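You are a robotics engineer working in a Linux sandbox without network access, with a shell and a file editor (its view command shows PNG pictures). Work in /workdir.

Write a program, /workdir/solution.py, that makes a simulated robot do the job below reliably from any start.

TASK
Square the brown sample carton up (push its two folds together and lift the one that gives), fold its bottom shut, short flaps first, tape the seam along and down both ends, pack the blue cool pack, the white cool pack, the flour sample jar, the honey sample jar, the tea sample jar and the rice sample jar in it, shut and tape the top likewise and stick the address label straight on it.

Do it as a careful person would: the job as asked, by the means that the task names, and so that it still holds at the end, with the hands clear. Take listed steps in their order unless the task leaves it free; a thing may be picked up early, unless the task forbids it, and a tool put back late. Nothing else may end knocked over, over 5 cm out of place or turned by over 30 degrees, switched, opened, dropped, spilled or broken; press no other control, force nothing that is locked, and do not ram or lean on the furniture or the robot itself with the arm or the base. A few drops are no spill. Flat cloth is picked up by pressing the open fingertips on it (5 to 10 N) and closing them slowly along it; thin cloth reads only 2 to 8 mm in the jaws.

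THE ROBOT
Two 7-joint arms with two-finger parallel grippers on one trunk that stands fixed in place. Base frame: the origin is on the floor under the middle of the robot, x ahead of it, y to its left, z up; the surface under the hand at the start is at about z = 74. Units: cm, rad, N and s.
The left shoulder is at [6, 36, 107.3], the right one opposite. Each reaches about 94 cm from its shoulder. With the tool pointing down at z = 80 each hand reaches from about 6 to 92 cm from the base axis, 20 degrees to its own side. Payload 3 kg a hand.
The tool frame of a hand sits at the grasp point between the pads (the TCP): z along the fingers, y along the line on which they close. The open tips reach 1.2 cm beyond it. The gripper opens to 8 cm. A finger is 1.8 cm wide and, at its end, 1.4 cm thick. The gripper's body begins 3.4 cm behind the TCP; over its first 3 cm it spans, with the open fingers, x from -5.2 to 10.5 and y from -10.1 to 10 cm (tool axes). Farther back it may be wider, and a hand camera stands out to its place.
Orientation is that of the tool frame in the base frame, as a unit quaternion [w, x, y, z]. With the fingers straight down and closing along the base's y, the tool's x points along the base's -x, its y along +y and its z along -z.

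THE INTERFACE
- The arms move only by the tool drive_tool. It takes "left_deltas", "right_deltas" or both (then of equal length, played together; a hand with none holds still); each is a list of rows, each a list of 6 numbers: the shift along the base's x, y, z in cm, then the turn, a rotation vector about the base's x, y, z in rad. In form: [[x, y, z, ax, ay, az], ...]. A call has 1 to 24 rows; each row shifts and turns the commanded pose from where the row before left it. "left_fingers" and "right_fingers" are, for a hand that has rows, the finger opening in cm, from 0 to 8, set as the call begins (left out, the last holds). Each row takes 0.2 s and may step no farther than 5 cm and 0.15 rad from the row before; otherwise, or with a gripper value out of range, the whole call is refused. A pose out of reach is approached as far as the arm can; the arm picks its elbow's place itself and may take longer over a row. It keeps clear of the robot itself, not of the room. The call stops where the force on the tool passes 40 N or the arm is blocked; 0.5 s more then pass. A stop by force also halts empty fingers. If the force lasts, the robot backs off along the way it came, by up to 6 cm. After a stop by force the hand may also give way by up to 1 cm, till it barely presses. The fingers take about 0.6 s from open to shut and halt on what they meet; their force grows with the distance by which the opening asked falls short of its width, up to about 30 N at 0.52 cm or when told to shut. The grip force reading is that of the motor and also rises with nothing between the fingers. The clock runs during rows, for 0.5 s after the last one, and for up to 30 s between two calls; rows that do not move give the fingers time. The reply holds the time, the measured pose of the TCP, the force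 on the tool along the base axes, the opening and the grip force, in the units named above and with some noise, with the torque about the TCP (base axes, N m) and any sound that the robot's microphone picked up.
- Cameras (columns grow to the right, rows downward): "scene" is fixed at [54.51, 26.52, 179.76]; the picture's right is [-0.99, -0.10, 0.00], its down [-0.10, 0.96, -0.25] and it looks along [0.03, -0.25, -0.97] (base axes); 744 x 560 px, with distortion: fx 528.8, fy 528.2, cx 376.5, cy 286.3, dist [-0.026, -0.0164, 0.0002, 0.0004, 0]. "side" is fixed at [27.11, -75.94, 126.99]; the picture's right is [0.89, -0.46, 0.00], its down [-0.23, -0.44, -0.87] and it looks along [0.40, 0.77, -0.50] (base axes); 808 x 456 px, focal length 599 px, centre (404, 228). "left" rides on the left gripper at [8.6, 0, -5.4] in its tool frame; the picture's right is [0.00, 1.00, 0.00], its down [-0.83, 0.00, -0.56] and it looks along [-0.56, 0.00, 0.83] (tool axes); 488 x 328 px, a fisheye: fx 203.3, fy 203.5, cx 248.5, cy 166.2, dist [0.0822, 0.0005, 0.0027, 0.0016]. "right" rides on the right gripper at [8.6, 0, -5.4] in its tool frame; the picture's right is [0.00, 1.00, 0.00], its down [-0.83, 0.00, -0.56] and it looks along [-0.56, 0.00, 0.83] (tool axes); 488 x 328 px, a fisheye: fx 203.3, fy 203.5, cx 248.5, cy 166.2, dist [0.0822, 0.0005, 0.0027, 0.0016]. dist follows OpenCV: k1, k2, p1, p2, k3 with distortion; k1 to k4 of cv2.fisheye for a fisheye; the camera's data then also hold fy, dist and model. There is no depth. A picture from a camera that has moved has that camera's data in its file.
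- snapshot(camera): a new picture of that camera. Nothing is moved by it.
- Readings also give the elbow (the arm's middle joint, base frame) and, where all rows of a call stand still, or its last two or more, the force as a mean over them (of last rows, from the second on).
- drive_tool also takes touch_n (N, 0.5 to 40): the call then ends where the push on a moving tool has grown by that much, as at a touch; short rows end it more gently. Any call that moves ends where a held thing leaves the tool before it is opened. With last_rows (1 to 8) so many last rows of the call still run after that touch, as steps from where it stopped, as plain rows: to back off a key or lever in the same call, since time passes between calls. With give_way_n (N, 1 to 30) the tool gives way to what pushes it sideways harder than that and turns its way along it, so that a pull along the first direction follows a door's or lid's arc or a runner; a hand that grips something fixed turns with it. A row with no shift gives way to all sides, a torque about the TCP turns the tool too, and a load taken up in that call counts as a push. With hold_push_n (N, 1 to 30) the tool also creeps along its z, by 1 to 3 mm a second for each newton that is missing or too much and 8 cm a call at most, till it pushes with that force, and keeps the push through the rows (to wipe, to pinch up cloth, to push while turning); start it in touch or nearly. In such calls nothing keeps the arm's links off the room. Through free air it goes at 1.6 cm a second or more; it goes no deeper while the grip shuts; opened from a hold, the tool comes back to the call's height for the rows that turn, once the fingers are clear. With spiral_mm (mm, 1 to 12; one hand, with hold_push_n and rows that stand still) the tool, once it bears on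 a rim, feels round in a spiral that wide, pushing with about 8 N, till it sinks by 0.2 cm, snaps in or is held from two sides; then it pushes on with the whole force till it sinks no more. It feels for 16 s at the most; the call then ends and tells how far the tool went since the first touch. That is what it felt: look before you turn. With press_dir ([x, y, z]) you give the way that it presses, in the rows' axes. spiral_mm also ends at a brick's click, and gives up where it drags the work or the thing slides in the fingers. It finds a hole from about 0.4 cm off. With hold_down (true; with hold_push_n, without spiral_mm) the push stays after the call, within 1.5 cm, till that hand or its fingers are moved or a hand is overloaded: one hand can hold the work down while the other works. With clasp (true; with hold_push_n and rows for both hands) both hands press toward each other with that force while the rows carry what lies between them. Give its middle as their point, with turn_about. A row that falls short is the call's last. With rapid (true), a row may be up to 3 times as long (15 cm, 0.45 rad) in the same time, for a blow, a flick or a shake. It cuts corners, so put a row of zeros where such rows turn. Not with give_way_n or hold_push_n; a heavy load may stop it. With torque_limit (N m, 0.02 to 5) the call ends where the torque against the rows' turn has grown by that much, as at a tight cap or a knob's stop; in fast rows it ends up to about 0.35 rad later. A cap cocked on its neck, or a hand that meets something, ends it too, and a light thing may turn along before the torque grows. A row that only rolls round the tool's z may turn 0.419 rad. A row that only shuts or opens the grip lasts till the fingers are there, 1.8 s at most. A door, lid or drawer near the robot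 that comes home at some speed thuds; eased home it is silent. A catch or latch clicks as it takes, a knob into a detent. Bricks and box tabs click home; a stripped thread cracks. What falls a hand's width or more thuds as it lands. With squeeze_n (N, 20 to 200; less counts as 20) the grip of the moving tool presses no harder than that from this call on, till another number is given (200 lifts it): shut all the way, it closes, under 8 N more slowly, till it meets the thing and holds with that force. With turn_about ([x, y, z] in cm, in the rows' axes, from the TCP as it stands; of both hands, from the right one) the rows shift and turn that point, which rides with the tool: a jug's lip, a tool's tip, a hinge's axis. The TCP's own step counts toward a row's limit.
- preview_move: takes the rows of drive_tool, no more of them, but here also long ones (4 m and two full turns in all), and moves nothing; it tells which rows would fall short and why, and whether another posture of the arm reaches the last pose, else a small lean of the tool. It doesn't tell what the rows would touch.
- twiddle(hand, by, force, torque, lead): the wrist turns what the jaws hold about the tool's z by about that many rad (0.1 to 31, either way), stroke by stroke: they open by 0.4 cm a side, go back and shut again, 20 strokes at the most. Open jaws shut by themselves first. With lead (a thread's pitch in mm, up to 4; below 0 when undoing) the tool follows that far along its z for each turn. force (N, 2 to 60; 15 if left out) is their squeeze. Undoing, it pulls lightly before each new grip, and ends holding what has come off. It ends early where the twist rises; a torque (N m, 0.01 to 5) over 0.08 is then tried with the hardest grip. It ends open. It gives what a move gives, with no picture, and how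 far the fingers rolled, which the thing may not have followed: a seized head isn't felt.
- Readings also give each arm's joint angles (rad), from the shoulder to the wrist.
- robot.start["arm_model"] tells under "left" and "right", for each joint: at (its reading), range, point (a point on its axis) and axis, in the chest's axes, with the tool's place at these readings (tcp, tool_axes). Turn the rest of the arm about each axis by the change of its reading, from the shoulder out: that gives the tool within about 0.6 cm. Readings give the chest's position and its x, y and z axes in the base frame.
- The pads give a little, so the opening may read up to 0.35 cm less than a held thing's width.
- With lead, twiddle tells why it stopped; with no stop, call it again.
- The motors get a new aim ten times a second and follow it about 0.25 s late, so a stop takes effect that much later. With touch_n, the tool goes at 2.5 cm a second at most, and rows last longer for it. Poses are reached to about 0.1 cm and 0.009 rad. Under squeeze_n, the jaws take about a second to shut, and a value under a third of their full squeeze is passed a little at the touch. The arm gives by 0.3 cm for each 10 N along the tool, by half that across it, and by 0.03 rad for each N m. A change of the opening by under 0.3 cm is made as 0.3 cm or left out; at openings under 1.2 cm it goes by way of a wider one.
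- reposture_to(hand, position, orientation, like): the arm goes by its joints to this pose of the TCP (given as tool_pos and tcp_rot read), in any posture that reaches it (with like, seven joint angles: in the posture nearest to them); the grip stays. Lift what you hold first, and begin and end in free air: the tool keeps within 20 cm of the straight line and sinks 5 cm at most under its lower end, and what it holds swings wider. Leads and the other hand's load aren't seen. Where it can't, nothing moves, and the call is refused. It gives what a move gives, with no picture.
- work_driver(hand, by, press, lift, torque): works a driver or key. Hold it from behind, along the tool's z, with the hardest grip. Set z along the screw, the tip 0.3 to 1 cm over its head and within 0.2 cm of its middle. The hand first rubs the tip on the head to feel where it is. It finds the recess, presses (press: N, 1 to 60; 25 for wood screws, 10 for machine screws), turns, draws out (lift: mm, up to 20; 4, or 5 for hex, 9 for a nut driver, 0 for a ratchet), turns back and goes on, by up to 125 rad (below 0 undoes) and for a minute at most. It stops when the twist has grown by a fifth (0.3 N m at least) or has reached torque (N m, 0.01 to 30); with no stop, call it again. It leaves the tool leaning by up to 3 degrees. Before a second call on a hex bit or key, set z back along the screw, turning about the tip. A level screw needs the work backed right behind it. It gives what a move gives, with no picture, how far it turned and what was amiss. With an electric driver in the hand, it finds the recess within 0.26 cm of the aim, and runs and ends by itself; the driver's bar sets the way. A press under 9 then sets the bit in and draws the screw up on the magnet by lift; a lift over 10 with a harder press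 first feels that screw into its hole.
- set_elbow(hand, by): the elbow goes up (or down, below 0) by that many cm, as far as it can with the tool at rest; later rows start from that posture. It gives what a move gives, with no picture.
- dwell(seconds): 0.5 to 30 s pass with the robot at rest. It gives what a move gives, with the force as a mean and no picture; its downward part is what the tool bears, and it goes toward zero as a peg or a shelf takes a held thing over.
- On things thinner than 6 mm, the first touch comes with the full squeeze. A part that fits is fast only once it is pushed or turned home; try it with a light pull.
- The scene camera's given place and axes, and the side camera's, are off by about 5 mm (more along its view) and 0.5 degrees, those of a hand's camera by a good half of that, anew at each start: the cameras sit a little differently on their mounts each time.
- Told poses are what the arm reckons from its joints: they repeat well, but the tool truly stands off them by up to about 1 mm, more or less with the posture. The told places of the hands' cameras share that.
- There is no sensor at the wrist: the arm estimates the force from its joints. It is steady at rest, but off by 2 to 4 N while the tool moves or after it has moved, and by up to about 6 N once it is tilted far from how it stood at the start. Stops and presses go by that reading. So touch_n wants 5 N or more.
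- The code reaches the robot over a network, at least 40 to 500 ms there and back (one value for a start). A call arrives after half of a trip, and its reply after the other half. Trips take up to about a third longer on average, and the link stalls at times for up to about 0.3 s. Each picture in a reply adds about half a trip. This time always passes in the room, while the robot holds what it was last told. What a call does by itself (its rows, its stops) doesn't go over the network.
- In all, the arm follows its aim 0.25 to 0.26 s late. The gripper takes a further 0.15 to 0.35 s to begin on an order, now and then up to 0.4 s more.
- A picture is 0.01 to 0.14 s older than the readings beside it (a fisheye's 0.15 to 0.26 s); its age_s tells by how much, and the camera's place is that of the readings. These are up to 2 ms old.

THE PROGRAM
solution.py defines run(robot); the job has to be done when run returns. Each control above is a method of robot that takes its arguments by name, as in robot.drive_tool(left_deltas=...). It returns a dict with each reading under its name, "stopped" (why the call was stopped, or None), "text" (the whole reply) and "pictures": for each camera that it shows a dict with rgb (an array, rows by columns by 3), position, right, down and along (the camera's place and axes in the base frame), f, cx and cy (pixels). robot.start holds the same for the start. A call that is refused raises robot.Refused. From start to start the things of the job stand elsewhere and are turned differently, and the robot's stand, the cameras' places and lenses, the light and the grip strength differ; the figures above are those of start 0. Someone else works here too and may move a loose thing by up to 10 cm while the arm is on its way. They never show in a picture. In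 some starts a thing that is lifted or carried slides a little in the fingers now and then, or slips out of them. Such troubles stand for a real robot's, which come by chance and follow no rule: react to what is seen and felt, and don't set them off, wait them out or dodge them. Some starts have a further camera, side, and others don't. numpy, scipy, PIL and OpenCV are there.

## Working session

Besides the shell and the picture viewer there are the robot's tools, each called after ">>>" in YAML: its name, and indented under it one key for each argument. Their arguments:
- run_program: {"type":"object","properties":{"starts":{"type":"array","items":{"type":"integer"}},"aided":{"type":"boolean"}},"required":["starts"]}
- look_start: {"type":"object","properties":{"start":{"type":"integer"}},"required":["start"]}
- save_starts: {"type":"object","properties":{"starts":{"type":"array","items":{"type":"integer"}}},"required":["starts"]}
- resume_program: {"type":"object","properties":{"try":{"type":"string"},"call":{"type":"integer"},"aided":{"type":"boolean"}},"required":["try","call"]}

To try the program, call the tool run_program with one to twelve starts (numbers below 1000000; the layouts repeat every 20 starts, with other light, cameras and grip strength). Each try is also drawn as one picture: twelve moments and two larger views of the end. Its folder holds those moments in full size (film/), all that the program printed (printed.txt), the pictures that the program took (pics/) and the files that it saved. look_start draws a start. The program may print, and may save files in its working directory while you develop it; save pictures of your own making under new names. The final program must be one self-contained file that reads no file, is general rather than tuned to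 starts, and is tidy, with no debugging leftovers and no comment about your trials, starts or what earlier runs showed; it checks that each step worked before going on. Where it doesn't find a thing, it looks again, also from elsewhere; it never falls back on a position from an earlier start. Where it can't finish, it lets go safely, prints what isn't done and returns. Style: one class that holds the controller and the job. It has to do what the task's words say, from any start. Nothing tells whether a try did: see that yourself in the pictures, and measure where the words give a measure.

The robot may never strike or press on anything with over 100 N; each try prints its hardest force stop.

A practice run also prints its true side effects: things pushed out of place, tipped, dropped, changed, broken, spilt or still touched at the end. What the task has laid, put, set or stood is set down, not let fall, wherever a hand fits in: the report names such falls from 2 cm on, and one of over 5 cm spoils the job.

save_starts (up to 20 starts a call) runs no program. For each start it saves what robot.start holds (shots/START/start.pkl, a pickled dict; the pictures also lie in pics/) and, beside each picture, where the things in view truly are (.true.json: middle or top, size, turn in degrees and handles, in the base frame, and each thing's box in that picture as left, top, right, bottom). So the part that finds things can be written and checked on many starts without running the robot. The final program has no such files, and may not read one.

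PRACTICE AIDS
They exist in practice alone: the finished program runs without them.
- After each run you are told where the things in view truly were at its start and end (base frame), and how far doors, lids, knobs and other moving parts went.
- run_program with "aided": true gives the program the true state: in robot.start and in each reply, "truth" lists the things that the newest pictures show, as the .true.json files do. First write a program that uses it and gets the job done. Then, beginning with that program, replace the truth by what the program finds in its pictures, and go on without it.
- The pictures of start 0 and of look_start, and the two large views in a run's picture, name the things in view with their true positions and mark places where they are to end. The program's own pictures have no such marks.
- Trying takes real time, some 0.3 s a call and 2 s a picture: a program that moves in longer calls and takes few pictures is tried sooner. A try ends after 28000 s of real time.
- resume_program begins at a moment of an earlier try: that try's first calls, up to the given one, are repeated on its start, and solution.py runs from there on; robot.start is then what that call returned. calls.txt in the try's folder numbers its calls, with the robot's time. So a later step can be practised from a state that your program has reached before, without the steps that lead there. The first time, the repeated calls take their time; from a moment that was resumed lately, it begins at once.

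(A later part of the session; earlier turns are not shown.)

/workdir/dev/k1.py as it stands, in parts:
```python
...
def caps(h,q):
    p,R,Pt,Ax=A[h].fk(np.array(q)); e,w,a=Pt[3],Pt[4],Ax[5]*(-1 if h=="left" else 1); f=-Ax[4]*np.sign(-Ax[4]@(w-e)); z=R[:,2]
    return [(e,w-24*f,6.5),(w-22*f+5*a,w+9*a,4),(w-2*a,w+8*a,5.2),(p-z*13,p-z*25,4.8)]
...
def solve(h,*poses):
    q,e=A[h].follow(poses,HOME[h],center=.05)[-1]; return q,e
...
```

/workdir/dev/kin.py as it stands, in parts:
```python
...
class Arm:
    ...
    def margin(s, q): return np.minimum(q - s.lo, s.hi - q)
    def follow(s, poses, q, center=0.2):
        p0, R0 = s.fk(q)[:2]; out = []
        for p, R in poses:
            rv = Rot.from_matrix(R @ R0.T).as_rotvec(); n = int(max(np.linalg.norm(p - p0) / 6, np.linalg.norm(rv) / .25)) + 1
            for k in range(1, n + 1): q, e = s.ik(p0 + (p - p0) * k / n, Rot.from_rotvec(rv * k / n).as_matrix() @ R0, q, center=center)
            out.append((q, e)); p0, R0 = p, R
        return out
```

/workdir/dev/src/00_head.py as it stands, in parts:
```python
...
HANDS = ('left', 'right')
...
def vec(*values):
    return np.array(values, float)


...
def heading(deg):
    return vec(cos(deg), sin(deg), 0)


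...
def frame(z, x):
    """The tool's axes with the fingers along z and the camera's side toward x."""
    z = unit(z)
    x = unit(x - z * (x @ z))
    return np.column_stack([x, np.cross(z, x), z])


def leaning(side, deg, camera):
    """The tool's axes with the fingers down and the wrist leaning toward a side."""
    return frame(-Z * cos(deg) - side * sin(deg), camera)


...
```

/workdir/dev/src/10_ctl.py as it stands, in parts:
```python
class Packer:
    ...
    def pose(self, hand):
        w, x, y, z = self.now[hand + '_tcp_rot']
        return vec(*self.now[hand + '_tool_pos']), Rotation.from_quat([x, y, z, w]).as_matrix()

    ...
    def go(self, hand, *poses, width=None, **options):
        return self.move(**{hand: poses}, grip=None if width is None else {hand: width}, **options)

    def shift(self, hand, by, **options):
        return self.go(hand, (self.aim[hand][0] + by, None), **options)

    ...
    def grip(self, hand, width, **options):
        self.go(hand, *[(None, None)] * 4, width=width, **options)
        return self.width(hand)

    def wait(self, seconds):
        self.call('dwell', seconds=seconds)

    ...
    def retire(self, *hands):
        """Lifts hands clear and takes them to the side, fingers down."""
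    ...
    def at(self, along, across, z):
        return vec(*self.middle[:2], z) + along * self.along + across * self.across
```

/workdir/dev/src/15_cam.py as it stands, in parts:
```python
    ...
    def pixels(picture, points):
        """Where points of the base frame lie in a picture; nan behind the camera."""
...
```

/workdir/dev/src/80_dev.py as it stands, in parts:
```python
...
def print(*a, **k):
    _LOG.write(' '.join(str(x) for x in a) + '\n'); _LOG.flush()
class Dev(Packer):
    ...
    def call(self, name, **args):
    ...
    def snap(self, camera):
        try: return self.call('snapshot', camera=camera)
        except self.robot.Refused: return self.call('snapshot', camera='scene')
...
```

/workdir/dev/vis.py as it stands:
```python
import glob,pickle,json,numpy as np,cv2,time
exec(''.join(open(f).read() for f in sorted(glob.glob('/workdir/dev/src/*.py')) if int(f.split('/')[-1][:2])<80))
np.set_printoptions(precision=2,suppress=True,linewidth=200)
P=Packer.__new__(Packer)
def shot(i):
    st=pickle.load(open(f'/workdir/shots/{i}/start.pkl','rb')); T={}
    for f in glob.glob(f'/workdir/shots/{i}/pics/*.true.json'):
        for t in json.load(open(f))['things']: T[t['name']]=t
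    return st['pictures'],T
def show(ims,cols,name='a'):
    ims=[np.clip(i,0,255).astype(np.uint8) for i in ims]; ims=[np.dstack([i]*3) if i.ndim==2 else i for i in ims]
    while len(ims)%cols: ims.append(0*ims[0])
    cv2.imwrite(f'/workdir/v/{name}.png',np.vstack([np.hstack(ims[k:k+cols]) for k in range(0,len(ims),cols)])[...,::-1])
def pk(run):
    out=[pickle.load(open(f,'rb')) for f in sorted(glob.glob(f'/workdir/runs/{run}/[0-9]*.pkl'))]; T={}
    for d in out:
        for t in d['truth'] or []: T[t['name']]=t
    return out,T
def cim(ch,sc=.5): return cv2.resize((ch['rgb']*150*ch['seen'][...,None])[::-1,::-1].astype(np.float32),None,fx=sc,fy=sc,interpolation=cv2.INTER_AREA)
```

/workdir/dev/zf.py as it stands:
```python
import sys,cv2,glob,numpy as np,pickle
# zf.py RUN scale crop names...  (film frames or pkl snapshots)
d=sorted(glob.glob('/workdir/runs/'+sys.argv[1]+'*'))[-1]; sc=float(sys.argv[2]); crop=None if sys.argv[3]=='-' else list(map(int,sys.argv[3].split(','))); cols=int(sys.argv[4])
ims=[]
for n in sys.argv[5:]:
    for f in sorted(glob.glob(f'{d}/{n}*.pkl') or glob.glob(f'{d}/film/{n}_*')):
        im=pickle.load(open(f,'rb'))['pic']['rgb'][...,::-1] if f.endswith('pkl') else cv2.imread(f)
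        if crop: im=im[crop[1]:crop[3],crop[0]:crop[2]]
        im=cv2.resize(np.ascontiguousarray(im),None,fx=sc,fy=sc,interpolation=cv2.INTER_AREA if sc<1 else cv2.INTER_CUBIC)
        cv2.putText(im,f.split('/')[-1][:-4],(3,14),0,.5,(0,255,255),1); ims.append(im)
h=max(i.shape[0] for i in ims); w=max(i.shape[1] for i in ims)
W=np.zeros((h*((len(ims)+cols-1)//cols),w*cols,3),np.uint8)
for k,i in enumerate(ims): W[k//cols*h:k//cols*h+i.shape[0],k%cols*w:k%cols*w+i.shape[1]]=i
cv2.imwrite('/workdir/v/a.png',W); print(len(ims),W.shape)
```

>>> resume_program:
  try: "039_start9"
  call: 269
  aided: true

```text
start 9: the program ran to its end; ended at 695 s after 102 calls; force stops 0; side effects: none; picture: runs/043_start9/film.png
truly, at the start (base frame, cm): brown sample carton middle [59.0, -8.5, 74.2], turned -90.0 degrees; blue cool pack middle [45.9, 35.7, 75.2], turned -120.0 degrees; brown sample carton inside top [54.5, -8.5, 82.8], turned -90.0 degrees; white cool pack middle [57.3, 36.7, 75.2], turned -44.0 degrees; flour sample jar middle [48.5, 10.0, 76.0], turned -102.0 degrees; honey sample jar middle [44.9, 18.2, 76.0], turned 13.0 degrees; tea sample jar middle [57.0, 10.0, 76.0], turned -75.0 degrees; rice sample jar middle [44.9, 26.5, 76.0], turned 106.0 degrees; address label middle [72.0, 16.5, 81.5], turned -90.0 degrees; brown sample carton left bottom flap middle [50.0, -5.0, 74.9], turned to 0.0 degrees (shut 90.0, open 0.0); brown sample carton front bottom flap middle [49.6, -8.5, 74.2], turned to 0.0 degrees (shut 90.0, open 0.0); brown sample carton left wall middle [59.0, -5.0, 74.9], turned to 2.0 degrees (shut 90.0, open 0.0); brown sample carton back bottom flap middle [49.6, -25.5, 75.2], turned to 0.0 degrees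 (shut 90.0, open 0.0); brown sample carton left top flap middle [68.0, -5.0, 74.9], turned to 0.0 degrees (shut 90.0, open 0.0); brown sample carton back wall middle [59.0, -25.5, 75.2], turned to 178.0 degrees (shut 90.0, open 0.0); brown sample carton front top flap middle [68.4, -8.5, 74.2], turned to 0.0 degrees (shut 90.0, open 0.0)
truly, at the end (base frame, cm): brown sample carton middle [53.9, -9.4, 79.2], turned 21.0 degrees; white cool pack middle [50.2, -24.0, 75.9], turned -151.0 degrees; address label middle [72.0, 16.5, 81.5], turned -90.0 degrees; brown sample carton left top flap middle [49.8, -20.1, 83.9], turned to 89.9 degrees (shut 90.0, open 0.0); brown sample carton back top flap middle [59.0, -21.4, 84.3], turned to 90.1 degrees (shut 90.0, open 0.0); brown sample carton left wall middle [45.9, -21.8, 79.2], turned to 88.6 degrees (shut 90.0, open 0.0); brown sample carton back wall middle [60.5, -25.4, 79.2], turned to 91.4 degrees (shut 90.0, open 0.0); brown sample carton front top flap middle [55.5, -13.4, 84.3], turned to 90.2 degrees (shut 90.0, open 0.0); brown sample carton left bottom flap middle [49.8, -20.1, 74.5], turned to 89.7 degrees (shut 90.0, open 0.0); brown sample carton right top flap middle [64.6, -14.6, 83.9], turned to 89.9 degrees (shut 90.0, open 0.0); red tape gun middle [61.2, -52.2, 76.9], turned 10.0 degrees
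truly, parts that move: brown sample carton left bottom flap turns from 90 (shut) to 0 (open) degrees: 0 at the start, 0 to 89.8 on the way, 89.7 at the end; brown sample carton front bottom flap turns from 90 (shut) to 0 (open) degrees: 0 at the start, 0 to 90 on the way, 90 at the end; brown sample carton left wall turns from 90 (shut) to 0 (open) degrees: 2 at the start, 2 to 88.6 on the way, 88.6 at the end; brown sample carton back bottom flap turns from 90 (shut) to 0 (open) degrees: 0 at the start, 0 to 90 on the way, 90 at the end; brown sample carton left top flap turns from 90 (shut) to 0 (open) degrees: 0 at the start, 0 to 92.9 on the way, 89.9 at the end; brown sample carton back wall turns from 90 (shut) to 0 (open) degrees: 178 at the start, 91.4 to 178 on the way, 91.4 at the end; brown sample carton front top flap turns from 90 (shut) to 0 (open) degrees: 0 at the start, -0.8 to 90.3 on the way, 90.2 at the end; brown sample carton right top flap turns from 90 (shut) to 0 (open) degrees: 72.3 at the start, 72.3 to 93.5 on the way, 89.9 at the end
```

```bash
cd /workdir/dev; ./lg 190 1 100 | sed 's/ tape2//; s/ long2//; s/ swivel.//' | head -48; ./lgs | tail -12
```

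```text
/workdir/runs/043_start9/
[276] 525s L[51.8,-6.6,86.9] F[0,-3,9] w0.3 C[45.7,-17.2,79.2]y89t90 ft=68 kt=-5 lt=93 rt=94
[277] 527s R[58.4,-17.0,103.6] F[2,0,-2] w8.0 C[45.7,-17.3,79.2]y90t90 ft=68 rt=88
[278] 535s L[51.8,-6.6,86.8] F[1,-4,9] w0.3 R[58.3,-16.9,103.6] F[2,0,-1] w8.0 C[45.7,-17.3,79.2]y90t90 ft=68 rt=88
[279] 537s L[49.7,-6.6,89.5] F[2,-3,6] w0.3 C[45.7,-17.3,79.2]y90t90 ft=38 lt=88 rt=84
[280] 539s L[49.6,-6.5,89.5] F[1,-3,4] w2.5 C[45.7,-17.3,79.2]y90t90 ft=38 lt=88 rt=84
[281] 542s L[47.8,3.5,104.6] F[1,-3,3] w2.5 C[45.7,-17.3,79.2]y90t90 ft=38 lt=88 rt=84
== at call 281 qL [0.1 0.  0.2 2.4 1.7 1.3 1. ] qR [ 0.5  0.2 -0.2  1.9  0.1  1.3  0.3]
[282] 546s L[45.3,38.0,109.8] F[-1,-2,2] w2.5 C[45.7,-17.3,79.2]y90t90 ft=38 lt=88 rt=84
[283] 549s R[62.8,-16.9,100.5] F[0,-1,-1] w5.0 C[45.7,-17.3,79.2]y90t90 ft=38 lt=88 rt=84
[284] 551s R[62.8,-17.0,91.2] F[1,0,0] w5.0 C[45.7,-17.3,79.2]y90t90 ft=38 lt=88 rt=84
[285] 553s R[62.8,-17.0,91.1] F[3,-1,-1] w0.3 C[45.4,-17.2,79.2]y90t90 ft=38 lt=88 rt=84
[286] 557s R[60.1,-25.1,91.1] F[0,-2,0] w0.3 C[53.7,-9.0,79.2]y21t90 ft=38 lt=88 rt=84
[287] 559s R[60.1,-25.1,91.1] F[0,-2,1] w5.0 C[53.7,-8.9,79.2]y21t90 ft=38 lt=88 rt=84
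[288] 560s R[60.0,-25.1,100.5] F[0,-2,0] w5.0 C[53.7,-8.9,79.2]y21t90 ft=38 lt=88 rt=84
   box believed [ 57. -17.] 20.0 true [56.8, -17.1, 74.8] 21.0
== at call 289 qL [-0.  -0.5 -0.   2.5 -0.   1.1 -0.1] qR [ 0.5  0.1 -0.3  2.1  0.   0.9 -0.2]
[290] 564s L[53.3,-5.9,86.9] F[-2,-1,2] w8.0 R[62.5,-31.8,89.2] F[1,-1,-1] w8.0 C[53.7,-8.9,79.2]y21t90 ft=38 lt=88 rt=84
[291] 568s L[54.6,-9.4,83.1] F[-2,2,10] w8.0 C[53.8,-9.3,79.2]y21t90 ft=88 lt=90 rt=90
[292] 569s L[54.6,-9.4,82.8] F[-2,3,13] w8.0 C[53.8,-9.3,79.2]y21t90 ft=90 lt=90 rt=90
[293] 570s L[54.6,-9.4,82.8] F[-3,4,16] w8.0 C[53.8,-9.3,79.2]y21t90 ft=90 lt=90 rt=90
[294] 571s L[54.7,-9.4,82.8] F[-5,6,19] w8.0 C[53.8,-9.3,79.2]y21t90 ft=90 lt=90 rt=90
[295] 572s L[54.7,-9.5,82.8] F[-4,4,21] w8.0 C[53.8,-9.3,79.2]y21t90 ft=90 lt=90 rt=90
[296] 573s L[54.7,-9.5,82.8] F[-4,4,21] w8.0 C[53.8,-9.3,79.2]y21t90 ft=90 lt=90 rt=90
[297] 574s L[54.7,-9.5,82.8] F[-5,5,23] w8.0 C[53.8,-9.3,79.2]y21t90 ft=90 lt=90 rt=90
[298] 574s L[54.7,-9.5,82.8] F[-6,5,24] w8.0 C[53.8,-9.3,79.2]y21t90 ft=90 lt=90 rt=90
[299] 577s R[60.2,-25.5,87.9] F[3,-8,-3] w7.8 C[53.8,-9.3,79.2]y21t90 ft=90 kt=40 lt=90 rt=90
[300] 580s R[59.8,-24.4,82.8] F[-1,0,5] w8.0 C[53.8,-9.4,79.2]y21t90 ft=90 kt=90 lt=90 rt=90
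[301] 583s L[54.7,-9.5,82.8] F[-5,5,24] w8.0 R[59.8,-24.4,82.8] F[-1,0,5] w8.0 C[53.8,-9.4,79.2]y21t90 ft=90 kt=90 lt=90 rt=90
[302] 586s L[51.2,-0.4,95.8] F[0,-1,3] w8.0 R[62.6,-32.2,97.4] F[0,-1,-2] w8.0 C[53.8,-9.3,79.2]y21t90 ft=53 kt=50 lt=88 rt=88
[303] 589s R[45.1,-38.0,109.9] F[0,-1,-2] w8.0 C[53.8,-9.3,79.2]y21t90 ft=53 kt=50 lt=88 rt=88
[304] 592s L[49.7,-19.7,92.7] F[-2,-1,2] w6.0 C[53.8,-9.3,79.2]y21t90 ft=53 kt=50 lt=88 rt=88
[305] 594s L[49.8,-19.9,86.2] F[-2,0,10] w5.9 C[53.8,-9.3,79.2]y21t90 ft=87 kt=88 lt=90
[306] 595s L[49.8,-19.8,86.0] F[-2,1,12] w5.9 C[53.8,-9.3,79.2]y21t90 ft=89 kt=89 lt=90
[307] 596s L[49.8,-19.9,85.9] F[-2,2,13] w5.9 C[53.8,-9.3,79.2]y21t90 ft=90 kt=90 lt=90
[308] 597s L[49.8,-19.9,85.9] F[-2,3,16] w5.9 C[53.8,-9.3,79.2]y21t90 ft=90 kt=90 lt=90
[309] 598s L[49.8,-19.9,85.9] F[-3,4,19] w5.9 C[53.8,-9.3,79.2]y21t90 ft=90 kt=90 lt=90
[310] 599s L[49.8,-19.9,85.9] F[-3,5,20] w5.9 C[53.8,-9.3,79.2]y21t90 ft=90 kt=90 lt=90
== gun2 at call 311 qL [ 1.1  0.7 -0.2  1.6  0.   0.8  1.3] qR [ 0.2 -0.5 -0.2  2.5 -0.1  1.2  0. ]
[313] 601s gun2 R[56.6,-54.8,99.9] F[-1,-1,-2] w5.9 C[53.8,-9.3,79.2]y21t90 ft=90 kt=90 lt=90 rt=90
[314] 604s gun2 R[56.7,-54.7,76.9] F[0,0,0] w5.9 C[53.8,-9.3,79.2]y21t90 ft=90 kt=90 lt=90 rt=90
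[315] 606s gun2 R[56.6,-54.8,76.9] F[-1,1,5] w2.2 C[53.8,-9.3,79.2]y21t90 ft=90 kt=90 lt=90 rt=90
[316] 607s gun2 R[56.6,-54.8,79.8] F[0,-1,-5] w2.2 C[53.8,-9.3,79.2]y21t90 ft=90 kt=90 lt=90 rt=90
[317] 610s gun2 R[56.6,-54.8,109.9] F[1,-2,-5] w2.2 C[53.8,-9.3,79.2]y21t90 ft=90 kt=90 lt=90 rt=90
== at call 317 qL [ 1.1  0.7 -0.2  1.6  0.   0.8  1.3] qR [ 0.1 -0.  -0.4  2.  -0.   1.1 -0.5]
[318] 615s R[72.3,-19.5,107.5] F[1,-2,-5] w2.2 C[53.8,-9.3,79.2]y21t90 ft=90 kt=90 lt=90 rt=90
[319] 617s R[73.6,-10.8,98.0] F[0,0,-5] w2.2 C[53.8,-9.3,79.2]y21t90 ft=90 kt=90 lt=90 rt=90
[320] 618s R[72.6,-11.2,97.9] F[1,-1,-6] w2.2 C[53.8,-9.3,79.2]y21t90 ft=90 kt=90 lt=90 rt=90
== gun2 at call 311 qL [ 1.1  0.7 -0.2  1.6  0.   0.8  1.3] qR [ 0.2 -0.5 -0.2  2.5 -0.1  1.2  0. ]
== tape2 at call 317 qL [ 1.1  0.7 -0.2  1.6  0.   0.8  1.3] qR [ 0.1 -0.  -0.4  2.  -0.   1.1 -0.5]
   note far 0.34700779290776573 top 1.0314285714285802
   note near 0.19218143639002072
== putgun2 at call 364 qL [ 0.5  0.5  0.2  1.9 -0.   0.5 -0.5] qR [-0.1  0.3 -0.5  2.1  0.8  2.2 -0.3]
[366] 685s putgun2 R[56.7,-54.7,79.8] F[1,-1,-5] w2.2 C[53.9,-9.4,79.2]y21t90 ft=90 kt=90 lt=90 rt=90
[367] 686s putgun2 R[56.8,-54.7,77.0] F[1,0,-2] w2.2 C[53.9,-9.4,79.2]y21t90 ft=90 kt=90 lt=90 rt=90
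[368] 688s putgun2 R[56.7,-54.7,76.9] F[1,-1,0] w6.0 C[53.9,-9.4,79.2]y21t90 ft=90 kt=90 lt=90 rt=90
[369] 690s putgun2 R[56.7,-54.7,101.9] F[1,-1,-1] w6.0 C[53.9,-9.4,79.2]y21t90 ft=90 kt=90 lt=90 rt=90
== label at call 369 qL [ 0.5  0.5  0.2  1.9 -0.   0.5 -0.5] qR [ 0.   0.  -0.4  2.2  0.   0.9 -0.5]
[370] 695s label L[45.4,37.9,109.7] F[0,0,2] w8.0 R[45.2,-37.9,109.9] F[0,-2,0] w6.0 C[53.9,-9.4,79.2]y21t90 ft=90 kt=90 lt=90 rt=90
```

```bash
cd /workdir/dev; cat > xe.py <<'EOF'
class Dev(Dev):
    def steps(self): return [('label', self.lab)]
    def lab(self):
        self.retire('left','right')
        self.snap('side')
        self.go('right', (vec(74,-19,106), leaning(-X, 35, Z))); self.wait(.5); self.snap('right')
        self.retire('right')
        self.go('left', (vec(58,16.5,92), frame(-Z,-X))); self.wait(.5); self.snap('left')
        self.go('left', (vec(58,16.5,86), leaning(-X,50,Z))); self.wait(.5); self.snap('left')
        self.go('left', (vec(66,32,84), leaning(Y,60,Z))); self.wait(.5); self.snap('left')
EOF
./b from=043:label x=xe.py
```

```text
resume 043_start9 call 369
```

>>> resume_program:
  try: "043_start9"
  call: 369
  aided: true

```text
start 9: the program ran to its end; ended at 719 s after 14 calls; force stops 0; side effects: none; picture: runs/044_start9/film.png
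truly, at the start (base frame, cm): brown sample carton middle [59.0, -8.5, 74.2], turned -90.0 degrees; blue cool pack middle [45.9, 35.7, 75.2], turned -120.0 degrees; brown sample carton inside top [54.5, -8.5, 82.8], turned -90.0 degrees; white cool pack middle [57.3, 36.7, 75.2], turned -44.0 degrees; flour sample jar middle [48.5, 10.0, 76.0], turned -102.0 degrees; honey sample jar middle [44.9, 18.2, 76.0], turned 13.0 degrees; tea sample jar middle [57.0, 10.0, 76.0], turned -75.0 degrees; rice sample jar middle [44.9, 26.5, 76.0], turned 106.0 degrees; address label middle [72.0, 16.5, 81.5], turned -90.0 degrees; brown sample carton left bottom flap middle [50.0, -5.0, 74.9], turned to 0.0 degrees (shut 90.0, open 0.0); brown sample carton front bottom flap middle [49.6, -8.5, 74.2], turned to 0.0 degrees (shut 90.0, open 0.0); brown sample carton left wall middle [59.0, -5.0, 74.9], turned to 2.0 degrees (shut 90.0, open 0.0); brown sample carton back bottom flap middle [49.6, -25.5, 75.2], turned to 0.0 degrees (shut 90.0, open 0.0); brown sample carton left top flap middle [68.0, -5.0, 74.9], turned to 0.0 degrees (shut 90.0, open 0.0); brown sample carton back wall middle [59.0, -25.5, 75.2], turned to 178.0 degrees (shut 90.0, open 0.0); brown sample carton front top flap middle [68.4, -8.5, 74.2], turned to 0.0 degrees (shut 90.0, open 0.0)
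truly, at the end (base frame, cm): brown sample carton middle [53.9, -9.4, 79.2], turned 21.0 degrees; address label middle [72.0, 16.5, 81.5], turned -90.0 degrees; label feeder middle [74.6, 16.5, 77.7], turned -90.0 degrees; brown sample carton front top flap middle [55.5, -13.4, 84.3], turned to 90.2 degrees (shut 90.0, open 0.0); brown sample carton right top flap middle [64.6, -14.6, 83.9], turned to 89.9 degrees (shut 90.0, open 0.0); brown sample carton right wall middle [68.6, -13.0, 79.2], turned to 88.6 degrees (shut 90.0, open 0.0); brown sample carton left top flap middle [49.8, -20.1, 83.9], turned to 89.9 degrees (shut 90.0, open 0.0); brown sample carton back top flap middle [59.0, -21.4, 84.3], turned to 90.1 degrees (shut 90.0, open 0.0); brown sample carton left wall middle [45.9, -21.8, 79.2], turned to 88.6 degrees (shut 90.0, open 0.0); brown sample carton back wall middle [60.5, -25.4, 79.2], turned to 91.4 degrees (shut 90.0, open 0.0); red tape gun middle [61.2, -52.2, 76.9], turned 10.0 degrees
truly, parts that move: brown sample carton left bottom flap turns from 90 (shut) to 0 (open) degrees: 0 at the start, 0 to 89.8 on the way, 89.7 at the end; brown sample carton front bottom flap turns from 90 (shut) to 0 (open) degrees: 0 at the start, 0 to 90 on the way, 90 at the end; brown sample carton left wall turns from 90 (shut) to 0 (open) degrees: 2 at the start, 2 to 88.6 on the way, 88.6 at the end; brown sample carton back bottom flap turns from 90 (shut) to 0 (open) degrees: 0 at the start, 0 to 90 on the way, 90 at the end; brown sample carton left top flap turns from 90 (shut) to 0 (open) degrees: 0 at the start, 0 to 92.9 on the way, 89.9 at the end; brown sample carton back wall turns from 90 (shut) to 0 (open) degrees: 178 at the start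, 91.4 to 178 on the way, 91.4 at the end; brown sample carton front top flap turns from 90 (shut) to 0 (open) degrees: 0 at the start, -0.8 to 90.3 on the way, 90.2 at the end; brown sample carton right top flap turns from 90 (shut) to 0 (open) degrees: 72.3 at the start, 72.3 to 93.5 on the way, 89.9 at the end
```

```bash
cd /workdir/dev; ./lg 150; python3 zf.py 044 1.4 - 2 '*_label_right' '*_label_left'
```

```text
/workdir/runs/044_start9/
== label at call 369 qL [ 0.5  0.5  0.2  1.9 -0.   0.5 -0.5] qR [ 0.   0.  -0.4  2.2  0.   0.9 -0.5]
[370] 694s label L[45.3,38.0,109.7] F[-1,-1,1] w8.0 R[45.1,-38.0,109.9] F[0,-2,0] w6.0 C[53.9,-9.4,79.2]y21t90 ft=90 kt=90 lt=90 rt=90
[372] 700s label R[74.1,-18.9,106.0] F[-2,0,1] w6.0 C[53.9,-9.4,79.2]y21t90 ft=90 kt=90 lt=90 rt=90
[373] 701s label L[45.3,38.0,109.7] F[-1,0,3] w8.0 R[74.1,-18.9,106.0] F[-2,-1,1] w6.0 C[53.9,-9.4,79.2]y21t90 ft=90 kt=90 lt=90 rt=90
[375] 706s label R[45.1,-38.0,109.9] F[1,-1,-1] w6.0 C[53.9,-9.4,79.2]y21t90 ft=90 kt=90 lt=90 rt=90
[376] 708s label L[58.3,16.4,91.7] F[-2,0,2] w8.0 C[53.9,-9.4,79.2]y21t90 ft=90 kt=90 lt=90 rt=90
[377] 709s label L[58.2,16.5,91.6] F[-2,0,3] w8.0 R[45.1,-37.9,109.9] F[0,-1,0] w6.0 C[53.9,-9.4,79.2]y21t90 ft=90 kt=90 lt=90 rt=90
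[379] 714s label L[58.3,16.5,85.7] F[-2,-1,1] w8.0 C[53.9,-9.4,79.2]y21t90 ft=90 kt=90 lt=90 rt=90
[380] 716s label L[58.3,16.5,85.7] F[-2,-1,1] w8.0 R[45.1,-37.9,109.9] F[1,-2,0] w6.0 C[53.9,-9.4,79.2]y21t90 ft=90 kt=90 lt=90 rt=90
[382] 719s label L[58.2,16.3,85.8] F[-1,-2,0] w8.0 C[53.9,-9.4,79.2]y21t90 ft=90 kt=90 lt=90 rt=90 | the left forearm leant on something,up to 66 N | 
TROUBLE stopped in row 1 (left hand): the arm was blocked (forearm on something outside); the commanded pose is now the measured one
3 (918, 1366, 3)
```

View /workdir/v/a.png

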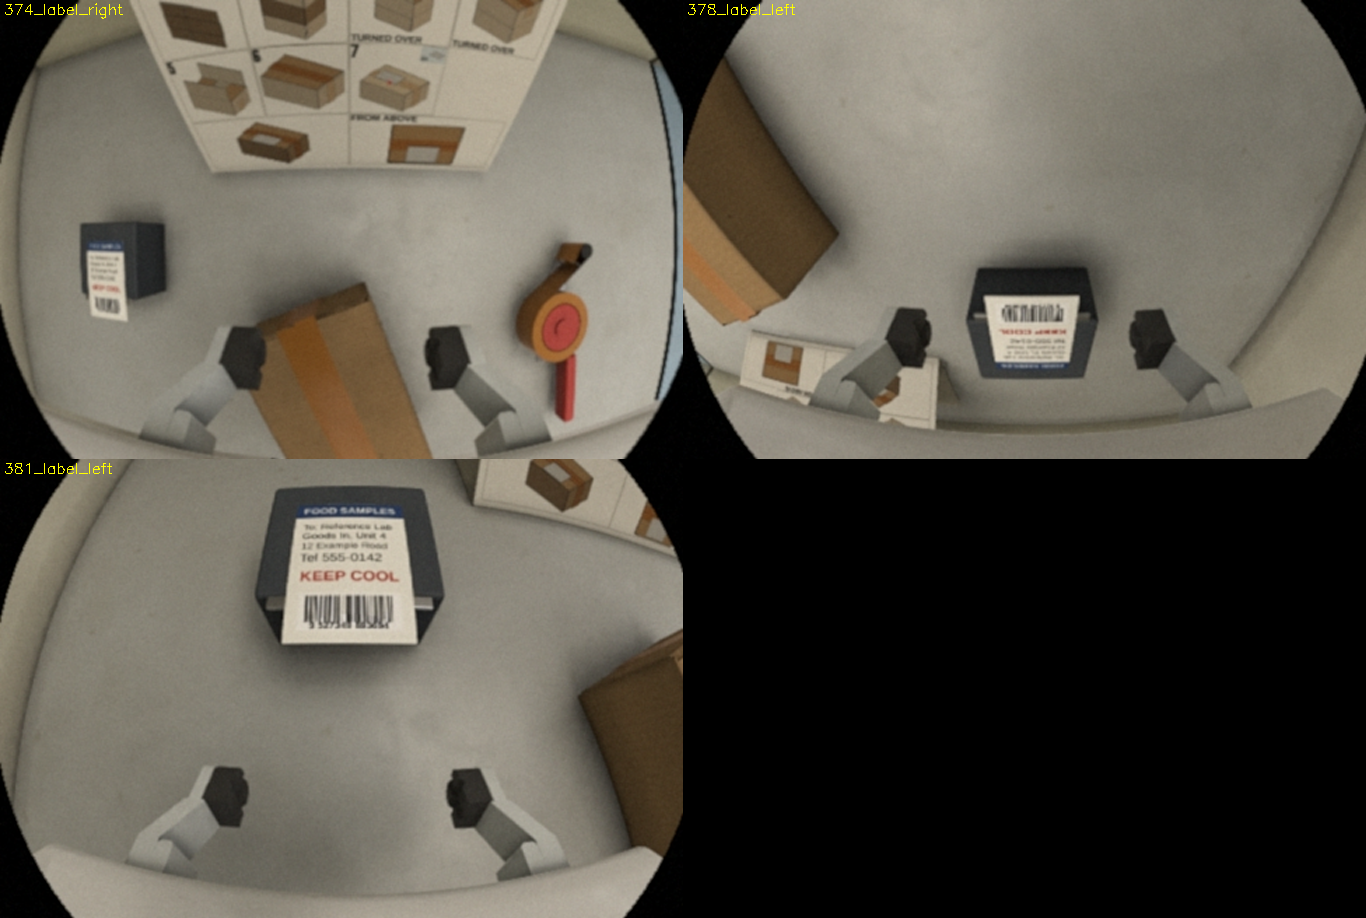

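```bash
cd /workdir/dev; cat > k2.py <<'EOF'
import sys
exec(open('k1.py').read().split("if __name__")[0])
d=pickle.load(open(sorted(glob.glob(f'/workdir/runs/{sys.argv[1]}*/*_end_s*.pkl'))[0],'rb'))
for h in HANDS:
    q=d['read'][h+'_joint angles']; print(h,q)
    for c in caps(h,q): print('  ',c)
EOF
python3 k2.py 044; python3 zf.py 044 .8 - 1 '*_end'
```

```text
left [-0.632, 0.569, 0.984, 2.365, -2.351, 0.726, -0.883]
   (array([ 26.9 ,  42.79, 131.46]), array([ 38.82,  35.03, 122.91]), 6.5)
   (array([ 36.97,  37.26, 118.37]), array([41.58, 28.75, 98.21]), 4)
   (array([ 46.96,  21.62, 104.64]), array([42.07, 28.1 , 98.8 ]), 5.2)
   (array([48.24, 16.22, 94.15]), array([ 39.03,  16.21, 101.84]), 4.8)
right [0.073, -0.506, -0.108, 2.499, -0.059, 1.147, 0.0]
   (array([ -2.06, -37.48, 138.92]), array([ 14.46, -37.92, 140.49]), 6.5)
   (array([ 16.27, -32.91, 139.66]), array([ 36.31, -28.87, 130.6 ]), 4)
   (array([ 36.34, -39.87, 130.62]), array([ 36.31, -29.87, 130.6 ]), 5.2)
   (array([ 45.13, -37.87, 122.92]), array([ 45.13, -37.85, 134.92]), 4.8)
1 (365, 646, 3)
```

View /workdir/v/a.png

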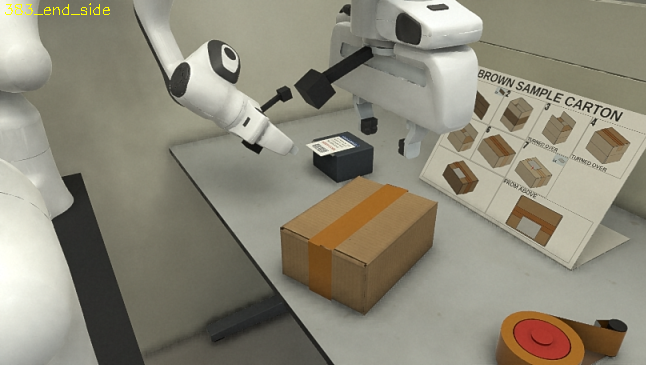

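```bash
cd /workdir/dev; cat > t.py <<'EOF'
exec(open('vis.py').read())
ims=[]
for i in (0,4,6,11):
    D,T=pk(f'038_start{i}'); pic=D[5]['pic']; im=cv2.resize(pic['rgb'],None,fx=1.3,fy=1.3)
    for y in (50,55,60,65):
        for z,c in ((74,(255,0,0)),(0,(0,0,255))):
            u,v=P.pixels(pic,np.array([(x,y,z) for x in (range(40,100,10) if z else range(-20,40,10))],float))
            for a,b in zip(u,v): cv2.circle(im,(int(a*1.3),int(b*1.3)),1,c,-1)
    ims.append(im)
show(ims,2)
EOF
python3 t.py
```

```text
(no output)
```

View /workdir/v/a.png

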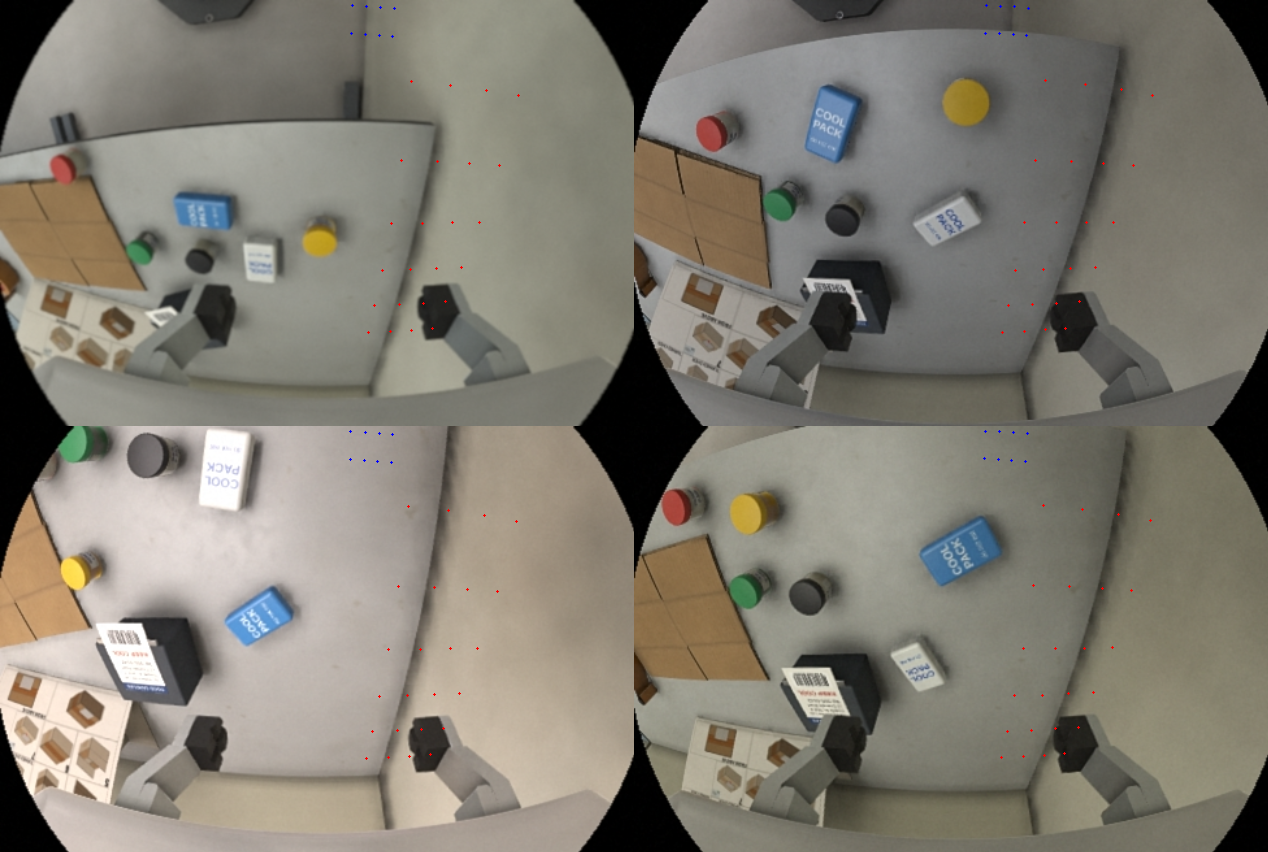

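```bash
cd /workdir/dev; cat > k3.py <<'EOF'
exec(open('k1.py').read().split("if __name__")[0])
for h,side in (('left',1),('right',1),('right',-1)):
  for lean in (52,):
    for (x,y,yaw) in ((50,15,0),(56,21,22),(62,22,-31),(66,16,0),(74,10,22)):
        u=heading(yaw); ax=leaning(-u,lean,side*np.cross(Z,u)); p=vec(x,y,82)
        mid=leaning(-u,0,side*np.cross(Z,u))
        q,e=solve(h,(vec(x-5,y,100),frame(-Z,heading(180-45*side))),(vec(x-5,y,100),mid),(p-8*u+10*Z,ax),(p,ax))
        c=caps(h,q); low=min(min(a[2],b[2])-r for a,b,r in c)
        P.middle,P.yaw=vec(57,-20,74),20
        ax2=leaning(-P.along,35,side*P.across)
        q2,e2=A[h].follow([(p+15*Z,ax),(P.at(-3,4,98),ax2),(P.at(-6,4,87),ax2)],q,center=.05)[-1]
        print(h,side,lean,(x,y,yaw),q.round(1),'m',A[h].margin(q).min().round(2),round(e,3),'elbow',c[0][0].round(0),'low',round(low),'|',q2.round(1),A[h].margin(q2).min().round(2))
EOF
python3 k3.py
```

```text
left 1 52 (50, 15, 0) [-1.4 -1.1  2.1  2.7 -0.  -0.6 -0.3] m 0.01 0.185 elbow [  8.   5. 119.] low 82 | [-1.3 -1.1  2.1  1.7  0.5  0.7 -0.4] 0.6
left 1 52 (56, 21, 22) [-0.1  0.4  0.5  2.4 -2.1  0.8  1.1] m 0.63 0.0 elbow [ 26.  34. 133.] low 85 | [ 0.5  0.8  0.6  1.6 -1.3  1.1  0.5] 0.93
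left 1 52 (62, 22, -31) [ 1.6  1.3 -1.2  2.4  2.7  1.1 -3.3] m 0.2 0.0 elbow [ 13.   5. 112.] low 85 | [ 1.9  1.2 -1.1  1.7  0.5  0.7 -0.4] 0.57
left 1 52 (66, 16, 0) [ 0.   0.6  0.3  2.  -2.4  0.5  1. ] m 0.43 0.0 elbow [ 30.  33. 129.] low 85 | [ 0.6  0.8  0.5  1.6 -1.2  1.   0.5] 0.97
left 1 52 (74, 10, 22) [ 0.6  0.8 -0.2  1.7 -1.5  0.5  0.7] m 0.93 0.0 elbow [ 30.  21. 123.] low 85 | [ 0.9  0.7  0.1  1.7 -0.9  0.9  0.4] 1.05
right 1 52 (50, 15, 0) [ 2.1  1.7 -1.2  1.9  1.3  0.4  2.1] m 0.01 0.054 elbow [ -5.  -6. 101.] low 80 | [ 1.9  0.6 -1.2  2.5  2.2  0.4 -0. ] 0.51
right 1 52 (56, 21, 22) [ 1.7  1.3 -0.8  1.5  1.5 -0.   1.2] m 0.43 0.0 elbow [  9.  -4. 110.] low 82 | [ 1.9  0.6 -1.2  2.5  2.2  0.4 -0. ] 0.51
right 1 52 (62, 22, -31) [ 1.6  1.7 -1.8  1.   1.1  1.2  2.1] m 0.01 0.854 elbow [ 14.  -5. 105.] low 97 | [ 1.9  0.7 -1.3  2.5  2.2  0.4  0. ] 0.49
right 1 52 (66, 16, 0) [ 1.7  1.7 -1.3  1.4  1.2  0.4  2.1] m 0.01 0.044 elbow [ 11.  -4. 101.] low 80 | [ 1.9  0.6 -1.2  2.5  2.2  0.4 -0. ] 0.51
right 1 52 (74, 10, 22) [ 0.9  1.2 -0.2  1.3  0.9 -0.2  1.1] m 0.34 0.0 elbow [ 28. -12. 113.] low 83 | [ 2.7 -0.4 -2.2  2.7  0.7 -0.6  0.9] 0.01
right -1 52 (50, 15, 0) [ 0.9  0.7  0.1  1.9 -1.7  0.7  0.8] m 1.05 0.0 elbow [ 22. -15. 127.] low 85 | [-0.7  0.3  0.9  2.5 -2.4  0.2  0.6] 0.48
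right -1 52 (56, 21, 22) [ 0.9  0.9 -0.   1.6 -1.9  0.4  0.6] m 0.88 0.0 elbow [ 25. -14. 122.] low 85 | [-0.7  0.3  0.9  2.5 -2.4  0.2  0.6] 0.48
right -1 52 (62, 22, -31) [ 1.   1.3 -0.1  0.8 -0.9  1.2  0.4] m 0.43 0.0 elbow [ 24.  -9. 108.] low 85 | [-0.7  0.3  0.9  2.5 -2.4  0.2  0.6] 0.48
right -1 52 (66, 16, 0) [ 0.9  1.  -0.1  1.4 -1.4  0.5  0.4] m 0.77 0.0 elbow [ 27. -14. 119.] low 85 | [-0.7  0.3  0.9  2.5 -2.4  0.2  0.6] 0.48
right -1 52 (74, 10, 22) [ 1.   1.2 -0.6  1.4 -0.6 -0.2 -0.3] m 0.33 0.0 elbow [ 28. -13. 114.] low 81 | [-0.7  0.3  0.9  2.5 -2.4  0.2  0.6] 0.48
```

```bash
cd /workdir/dev; cat > xe.py <<'EOF'
class Dev(Dev):
    def steps(self): return [('label', self.lab), ('lay', self.lay)]
    def L(self):
        r=self.snap('side'); print('    ', [(t['name'],t.get('centre'),t.get('yaw'),t.get('tilt'),t.get('foot_top_z')) for t in r['truth'] if 'label' in t['name']])
    def lab(self):
        self.retire('left','right')
        self.go('right',(vec(45,-50,112),None))
        u=heading(0); end=vec(66.3,16.5,81.5); axes=leaning(-u,52,np.cross(Z,u)); z=axes[:,2]
        p=end+1.7*u-1.2*z
        self.call('reposture_to', hand='left', position=(p-5*z+8*Z).tolist(), like=[0,.5,.4,2.3,-2.3,.7,1.], orientation=np.roll(Rotation.from_matrix(axes).as_quat(), 1).tolist())
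        self.aim['left']=self.pose('left')
        self.go('left',(p-5*z,axes),(p-3*z,axes),width=4); self.snap('left')
        self.go('left',(p,axes),step=1); self.L(); self.snap('left')
        self.grip('left',0); self.L(); self.snap('left')
        self.shift('left',-1.5*u+1.5*Z,step=.4); self.L()
        self.shift('left',-2*u+3*Z,step=.5); self.L()
        self.shift('left',-2*u+5*Z,step=.7); self.L()
        self.shift('left',-3*u+7*Z,step=1); self.wait(1); self.L(); self.snap('left')
    def lay(self): pass
EOF
./b from=043:label x=xe.py
```

```text
resume 043_start9 call 369
```

>>> resume_program:
  try: "043_start9"
  call: 369
  aided: true

```text
start 9: the program ran to its end; ended at 717 s after 22 calls; force stops 0; side effects: out label is still touched; picture: runs/045_start9/film.png
truly, at the start (base frame, cm): brown sample carton middle [59.0, -8.5, 74.2], turned -90.0 degrees; blue cool pack middle [45.9, 35.7, 75.2], turned -120.0 degrees; brown sample carton inside top [54.5, -8.5, 82.8], turned -90.0 degrees; white cool pack middle [57.3, 36.7, 75.2], turned -44.0 degrees; flour sample jar middle [48.5, 10.0, 76.0], turned -102.0 degrees; honey sample jar middle [44.9, 18.2, 76.0], turned 13.0 degrees; tea sample jar middle [57.0, 10.0, 76.0], turned -75.0 degrees; rice sample jar middle [44.9, 26.5, 76.0], turned 106.0 degrees; address label middle [72.0, 16.5, 81.5], turned -90.0 degrees; brown sample carton left bottom flap middle [50.0, -5.0, 74.9], turned to 0.0 degrees (shut 90.0, open 0.0); brown sample carton front bottom flap middle [49.6, -8.5, 74.2], turned to 0.0 degrees (shut 90.0, open 0.0); brown sample carton left wall middle [59.0, -5.0, 74.9], turned to 2.0 degrees (shut 90.0, open 0.0); brown sample carton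 back bottom flap middle [49.6, -25.5, 75.2], turned to 0.0 degrees (shut 90.0, open 0.0); brown sample carton left top flap middle [68.0, -5.0, 74.9], turned to 0.0 degrees (shut 90.0, open 0.0); brown sample carton back wall middle [59.0, -25.5, 75.2], turned to 178.0 degrees (shut 90.0, open 0.0); brown sample carton front top flap middle [68.4, -8.5, 74.2], turned to 0.0 degrees (shut 90.0, open 0.0)
truly, at the end (base frame, cm): brown sample carton middle [53.9, -9.4, 79.2], turned 21.0 degrees; address label middle [62.5, 16.4, 94.3], turned -90.0 degrees; label feeder middle [74.6, 16.5, 77.7], turned -90.0 degrees; brown sample carton front top flap middle [55.5, -13.4, 84.3], turned to 90.2 degrees (shut 90.0, open 0.0); brown sample carton right top flap middle [64.6, -14.6, 83.9], turned to 89.9 degrees (shut 90.0, open 0.0); brown sample carton right wall middle [68.6, -13.0, 79.2], turned to 88.6 degrees (shut 90.0, open 0.0); red tape gun middle [61.2, -52.2, 76.9], turned 10.0 degrees; brown sample carton left top flap middle [49.8, -20.1, 83.9], turned to 89.9 degrees (shut 90.0, open 0.0); brown sample carton back top flap middle [59.0, -21.4, 84.3], turned to 90.1 degrees (shut 90.0, open 0.0); brown sample carton left wall middle [45.9, -21.8, 79.2], turned to 88.6 degrees (shut 90.0, open 0.0); brown sample carton back wall middle [60.5, -25.4, 79.2], turned to 91.4 degrees (shut 90.0, open 0.0)
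truly, parts that move: brown sample carton left bottom flap turns from 90 (shut) to 0 (open) degrees: 0 at the start, 0 to 0 on the way, 0 at the end; brown sample carton front bottom flap turns from 90 (shut) to 0 (open) degrees: 0 at the start, 0 to 0 on the way, 0 at the end; brown sample carton left wall turns from 90 (shut) to 0 (open) degrees: 2 at the start, 2 to 88.6 on the way, 88.6 at the end; brown sample carton back bottom flap turns from 90 (shut) to 0 (open) degrees: 0 at the start, 0 to 0 on the way, 0 at the end; brown sample carton left top flap turns from 90 (shut) to 0 (open) degrees: 0 at the start, 0 to 89.9 on the way, 89.9 at the end; brown sample carton back wall turns from 90 (shut) to 0 (open) degrees: 178 at the start, 91.4 to 178 on the way, 91.4 at the end; brown sample carton front top flap turns from 90 (shut) to 0 (open) degrees: 0 at the start, 0 to 90.2 on the way, 90.2 at the end; brown sample carton right top flap turns from 90 (shut) to 0 (open) degrees: 89.9 at the start, 89.9 to 89.9 on the way, 89.9 at the end
```

```bash
cd /workdir/dev; ./lg 220 | sed 's/ C\[.*rt=90//'; python3 zf.py 045 1.7 290,50,490,250 4 '*_label_side'; cp ../v/a.png ../v/b.png;  python3 zf.py 045 1 100,60,400,328 4 '*_label_left'; python3 -c "
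import cv2,numpy as np
a=cv2.imread('/workdir/v/a.png'); b=cv2.imread('/workdir/v/b.png'); w=max(a.shape[1],b.shape[1]); cv2.imwrite('/workdir/v/a.png',np.vstack([np.pad(i,((0,0),(0,w-i.shape[1]),(0,0))) for i in (b,a)]))"
```

```text
/workdir/runs/045_start9/
== label at call 369 qL [ 0.5  0.5  0.2  1.9 -0.   0.5 -0.5] qR [ 0.   0.  -0.4  2.2  0.   0.9 -0.5]
[370] 695s label L[45.4,37.9,109.7] F[0,0,2] w8.0 R[45.1,-38.0,109.9] F[0,-2,0] w6.0
[371] 697s label R[45.1,-49.9,111.9] F[0,0,-1] w6.0 C[53.9,-9.4,79.2]y21t90 kt=90 lt=90
[372] 702s label L[63.1,16.5,93.3] F[0,0,0] w8.0 R[45.1,-49.8,111.9] F[0,0,0] w6.0
[373] 703s label L[64.7,16.5,84.1] F[-2,-1,1] w4.0
[375] 704s label L[67.1,16.5,82.3] F[-1,-1,3] w4.0
     [('address label', [72.0, 16.5, 81.5], -90.0, 0, [81.4, 81.6]), ('label feeder', [74.6, 16.5, 77.7], -90.0, 0, [74.0, 81.5])]
[378] 706s label L[67.0,16.5,83.1] F[-8,1,18] w0.4
     [('address label', [72.1, 16.5, 82.2], -90.0, 0, [81.5, 82.9]), ('label feeder', [74.6, 16.5, 77.7], -90.0, 0, [74.0, 81.5])]
[381] 708s label L[65.7,16.5,84.0] F[3,-1,5] w0.0
     [('address label', [69.8, 16.5, 84.2], -90.0, 55, [81.5, 87.0]), ('label feeder', [74.6, 16.5, 77.7], -90.0, 0, [74.0, 81.5])]
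[383] 711s label L[63.6,16.5,86.8] F[0,-1,0] w0.0
     [('address label', [68.7, 16.4, 84.0], -90.0, 26, [81.5, 86.5]), ('label feeder', [74.6, 16.5, 77.7], -90.0, 0, [74.0, 81.5])]
[385] 713s label L[61.6,16.5,91.8] F[0,-1,1] w0.0
     [('address label', [65.6, 16.4, 87.3], -90.0, 50, [83.1, 91.5]), ('label feeder', [74.6, 16.5, 77.7], -90.0, 0, [74.0, 81.5])]
[387] 715s label L[58.5,16.5,98.7] F[0,-1,0] w0.0
[388] 717s label L[58.5,16.5,98.7] F[0,-1,0] w0.0 R[45.1,-49.8,111.9] F[0,0,0] w6.0
     [('address label', [62.5, 16.4, 94.3], -90.0, 50, [90.1, 98.4]), ('label feeder', [74.6, 16.5, 77.7], -90.0, 0, [74.0, 81.5])]
== lay at call 390 qL [-0.1  0.   0.4  2.4 -2.1  0.3  0.7] qR [ 0.  -0.5 -0.3  2.4 -0.2  1.2 -0.2]
6 (680, 1360, 3)
4 (268, 1200, 3)
```

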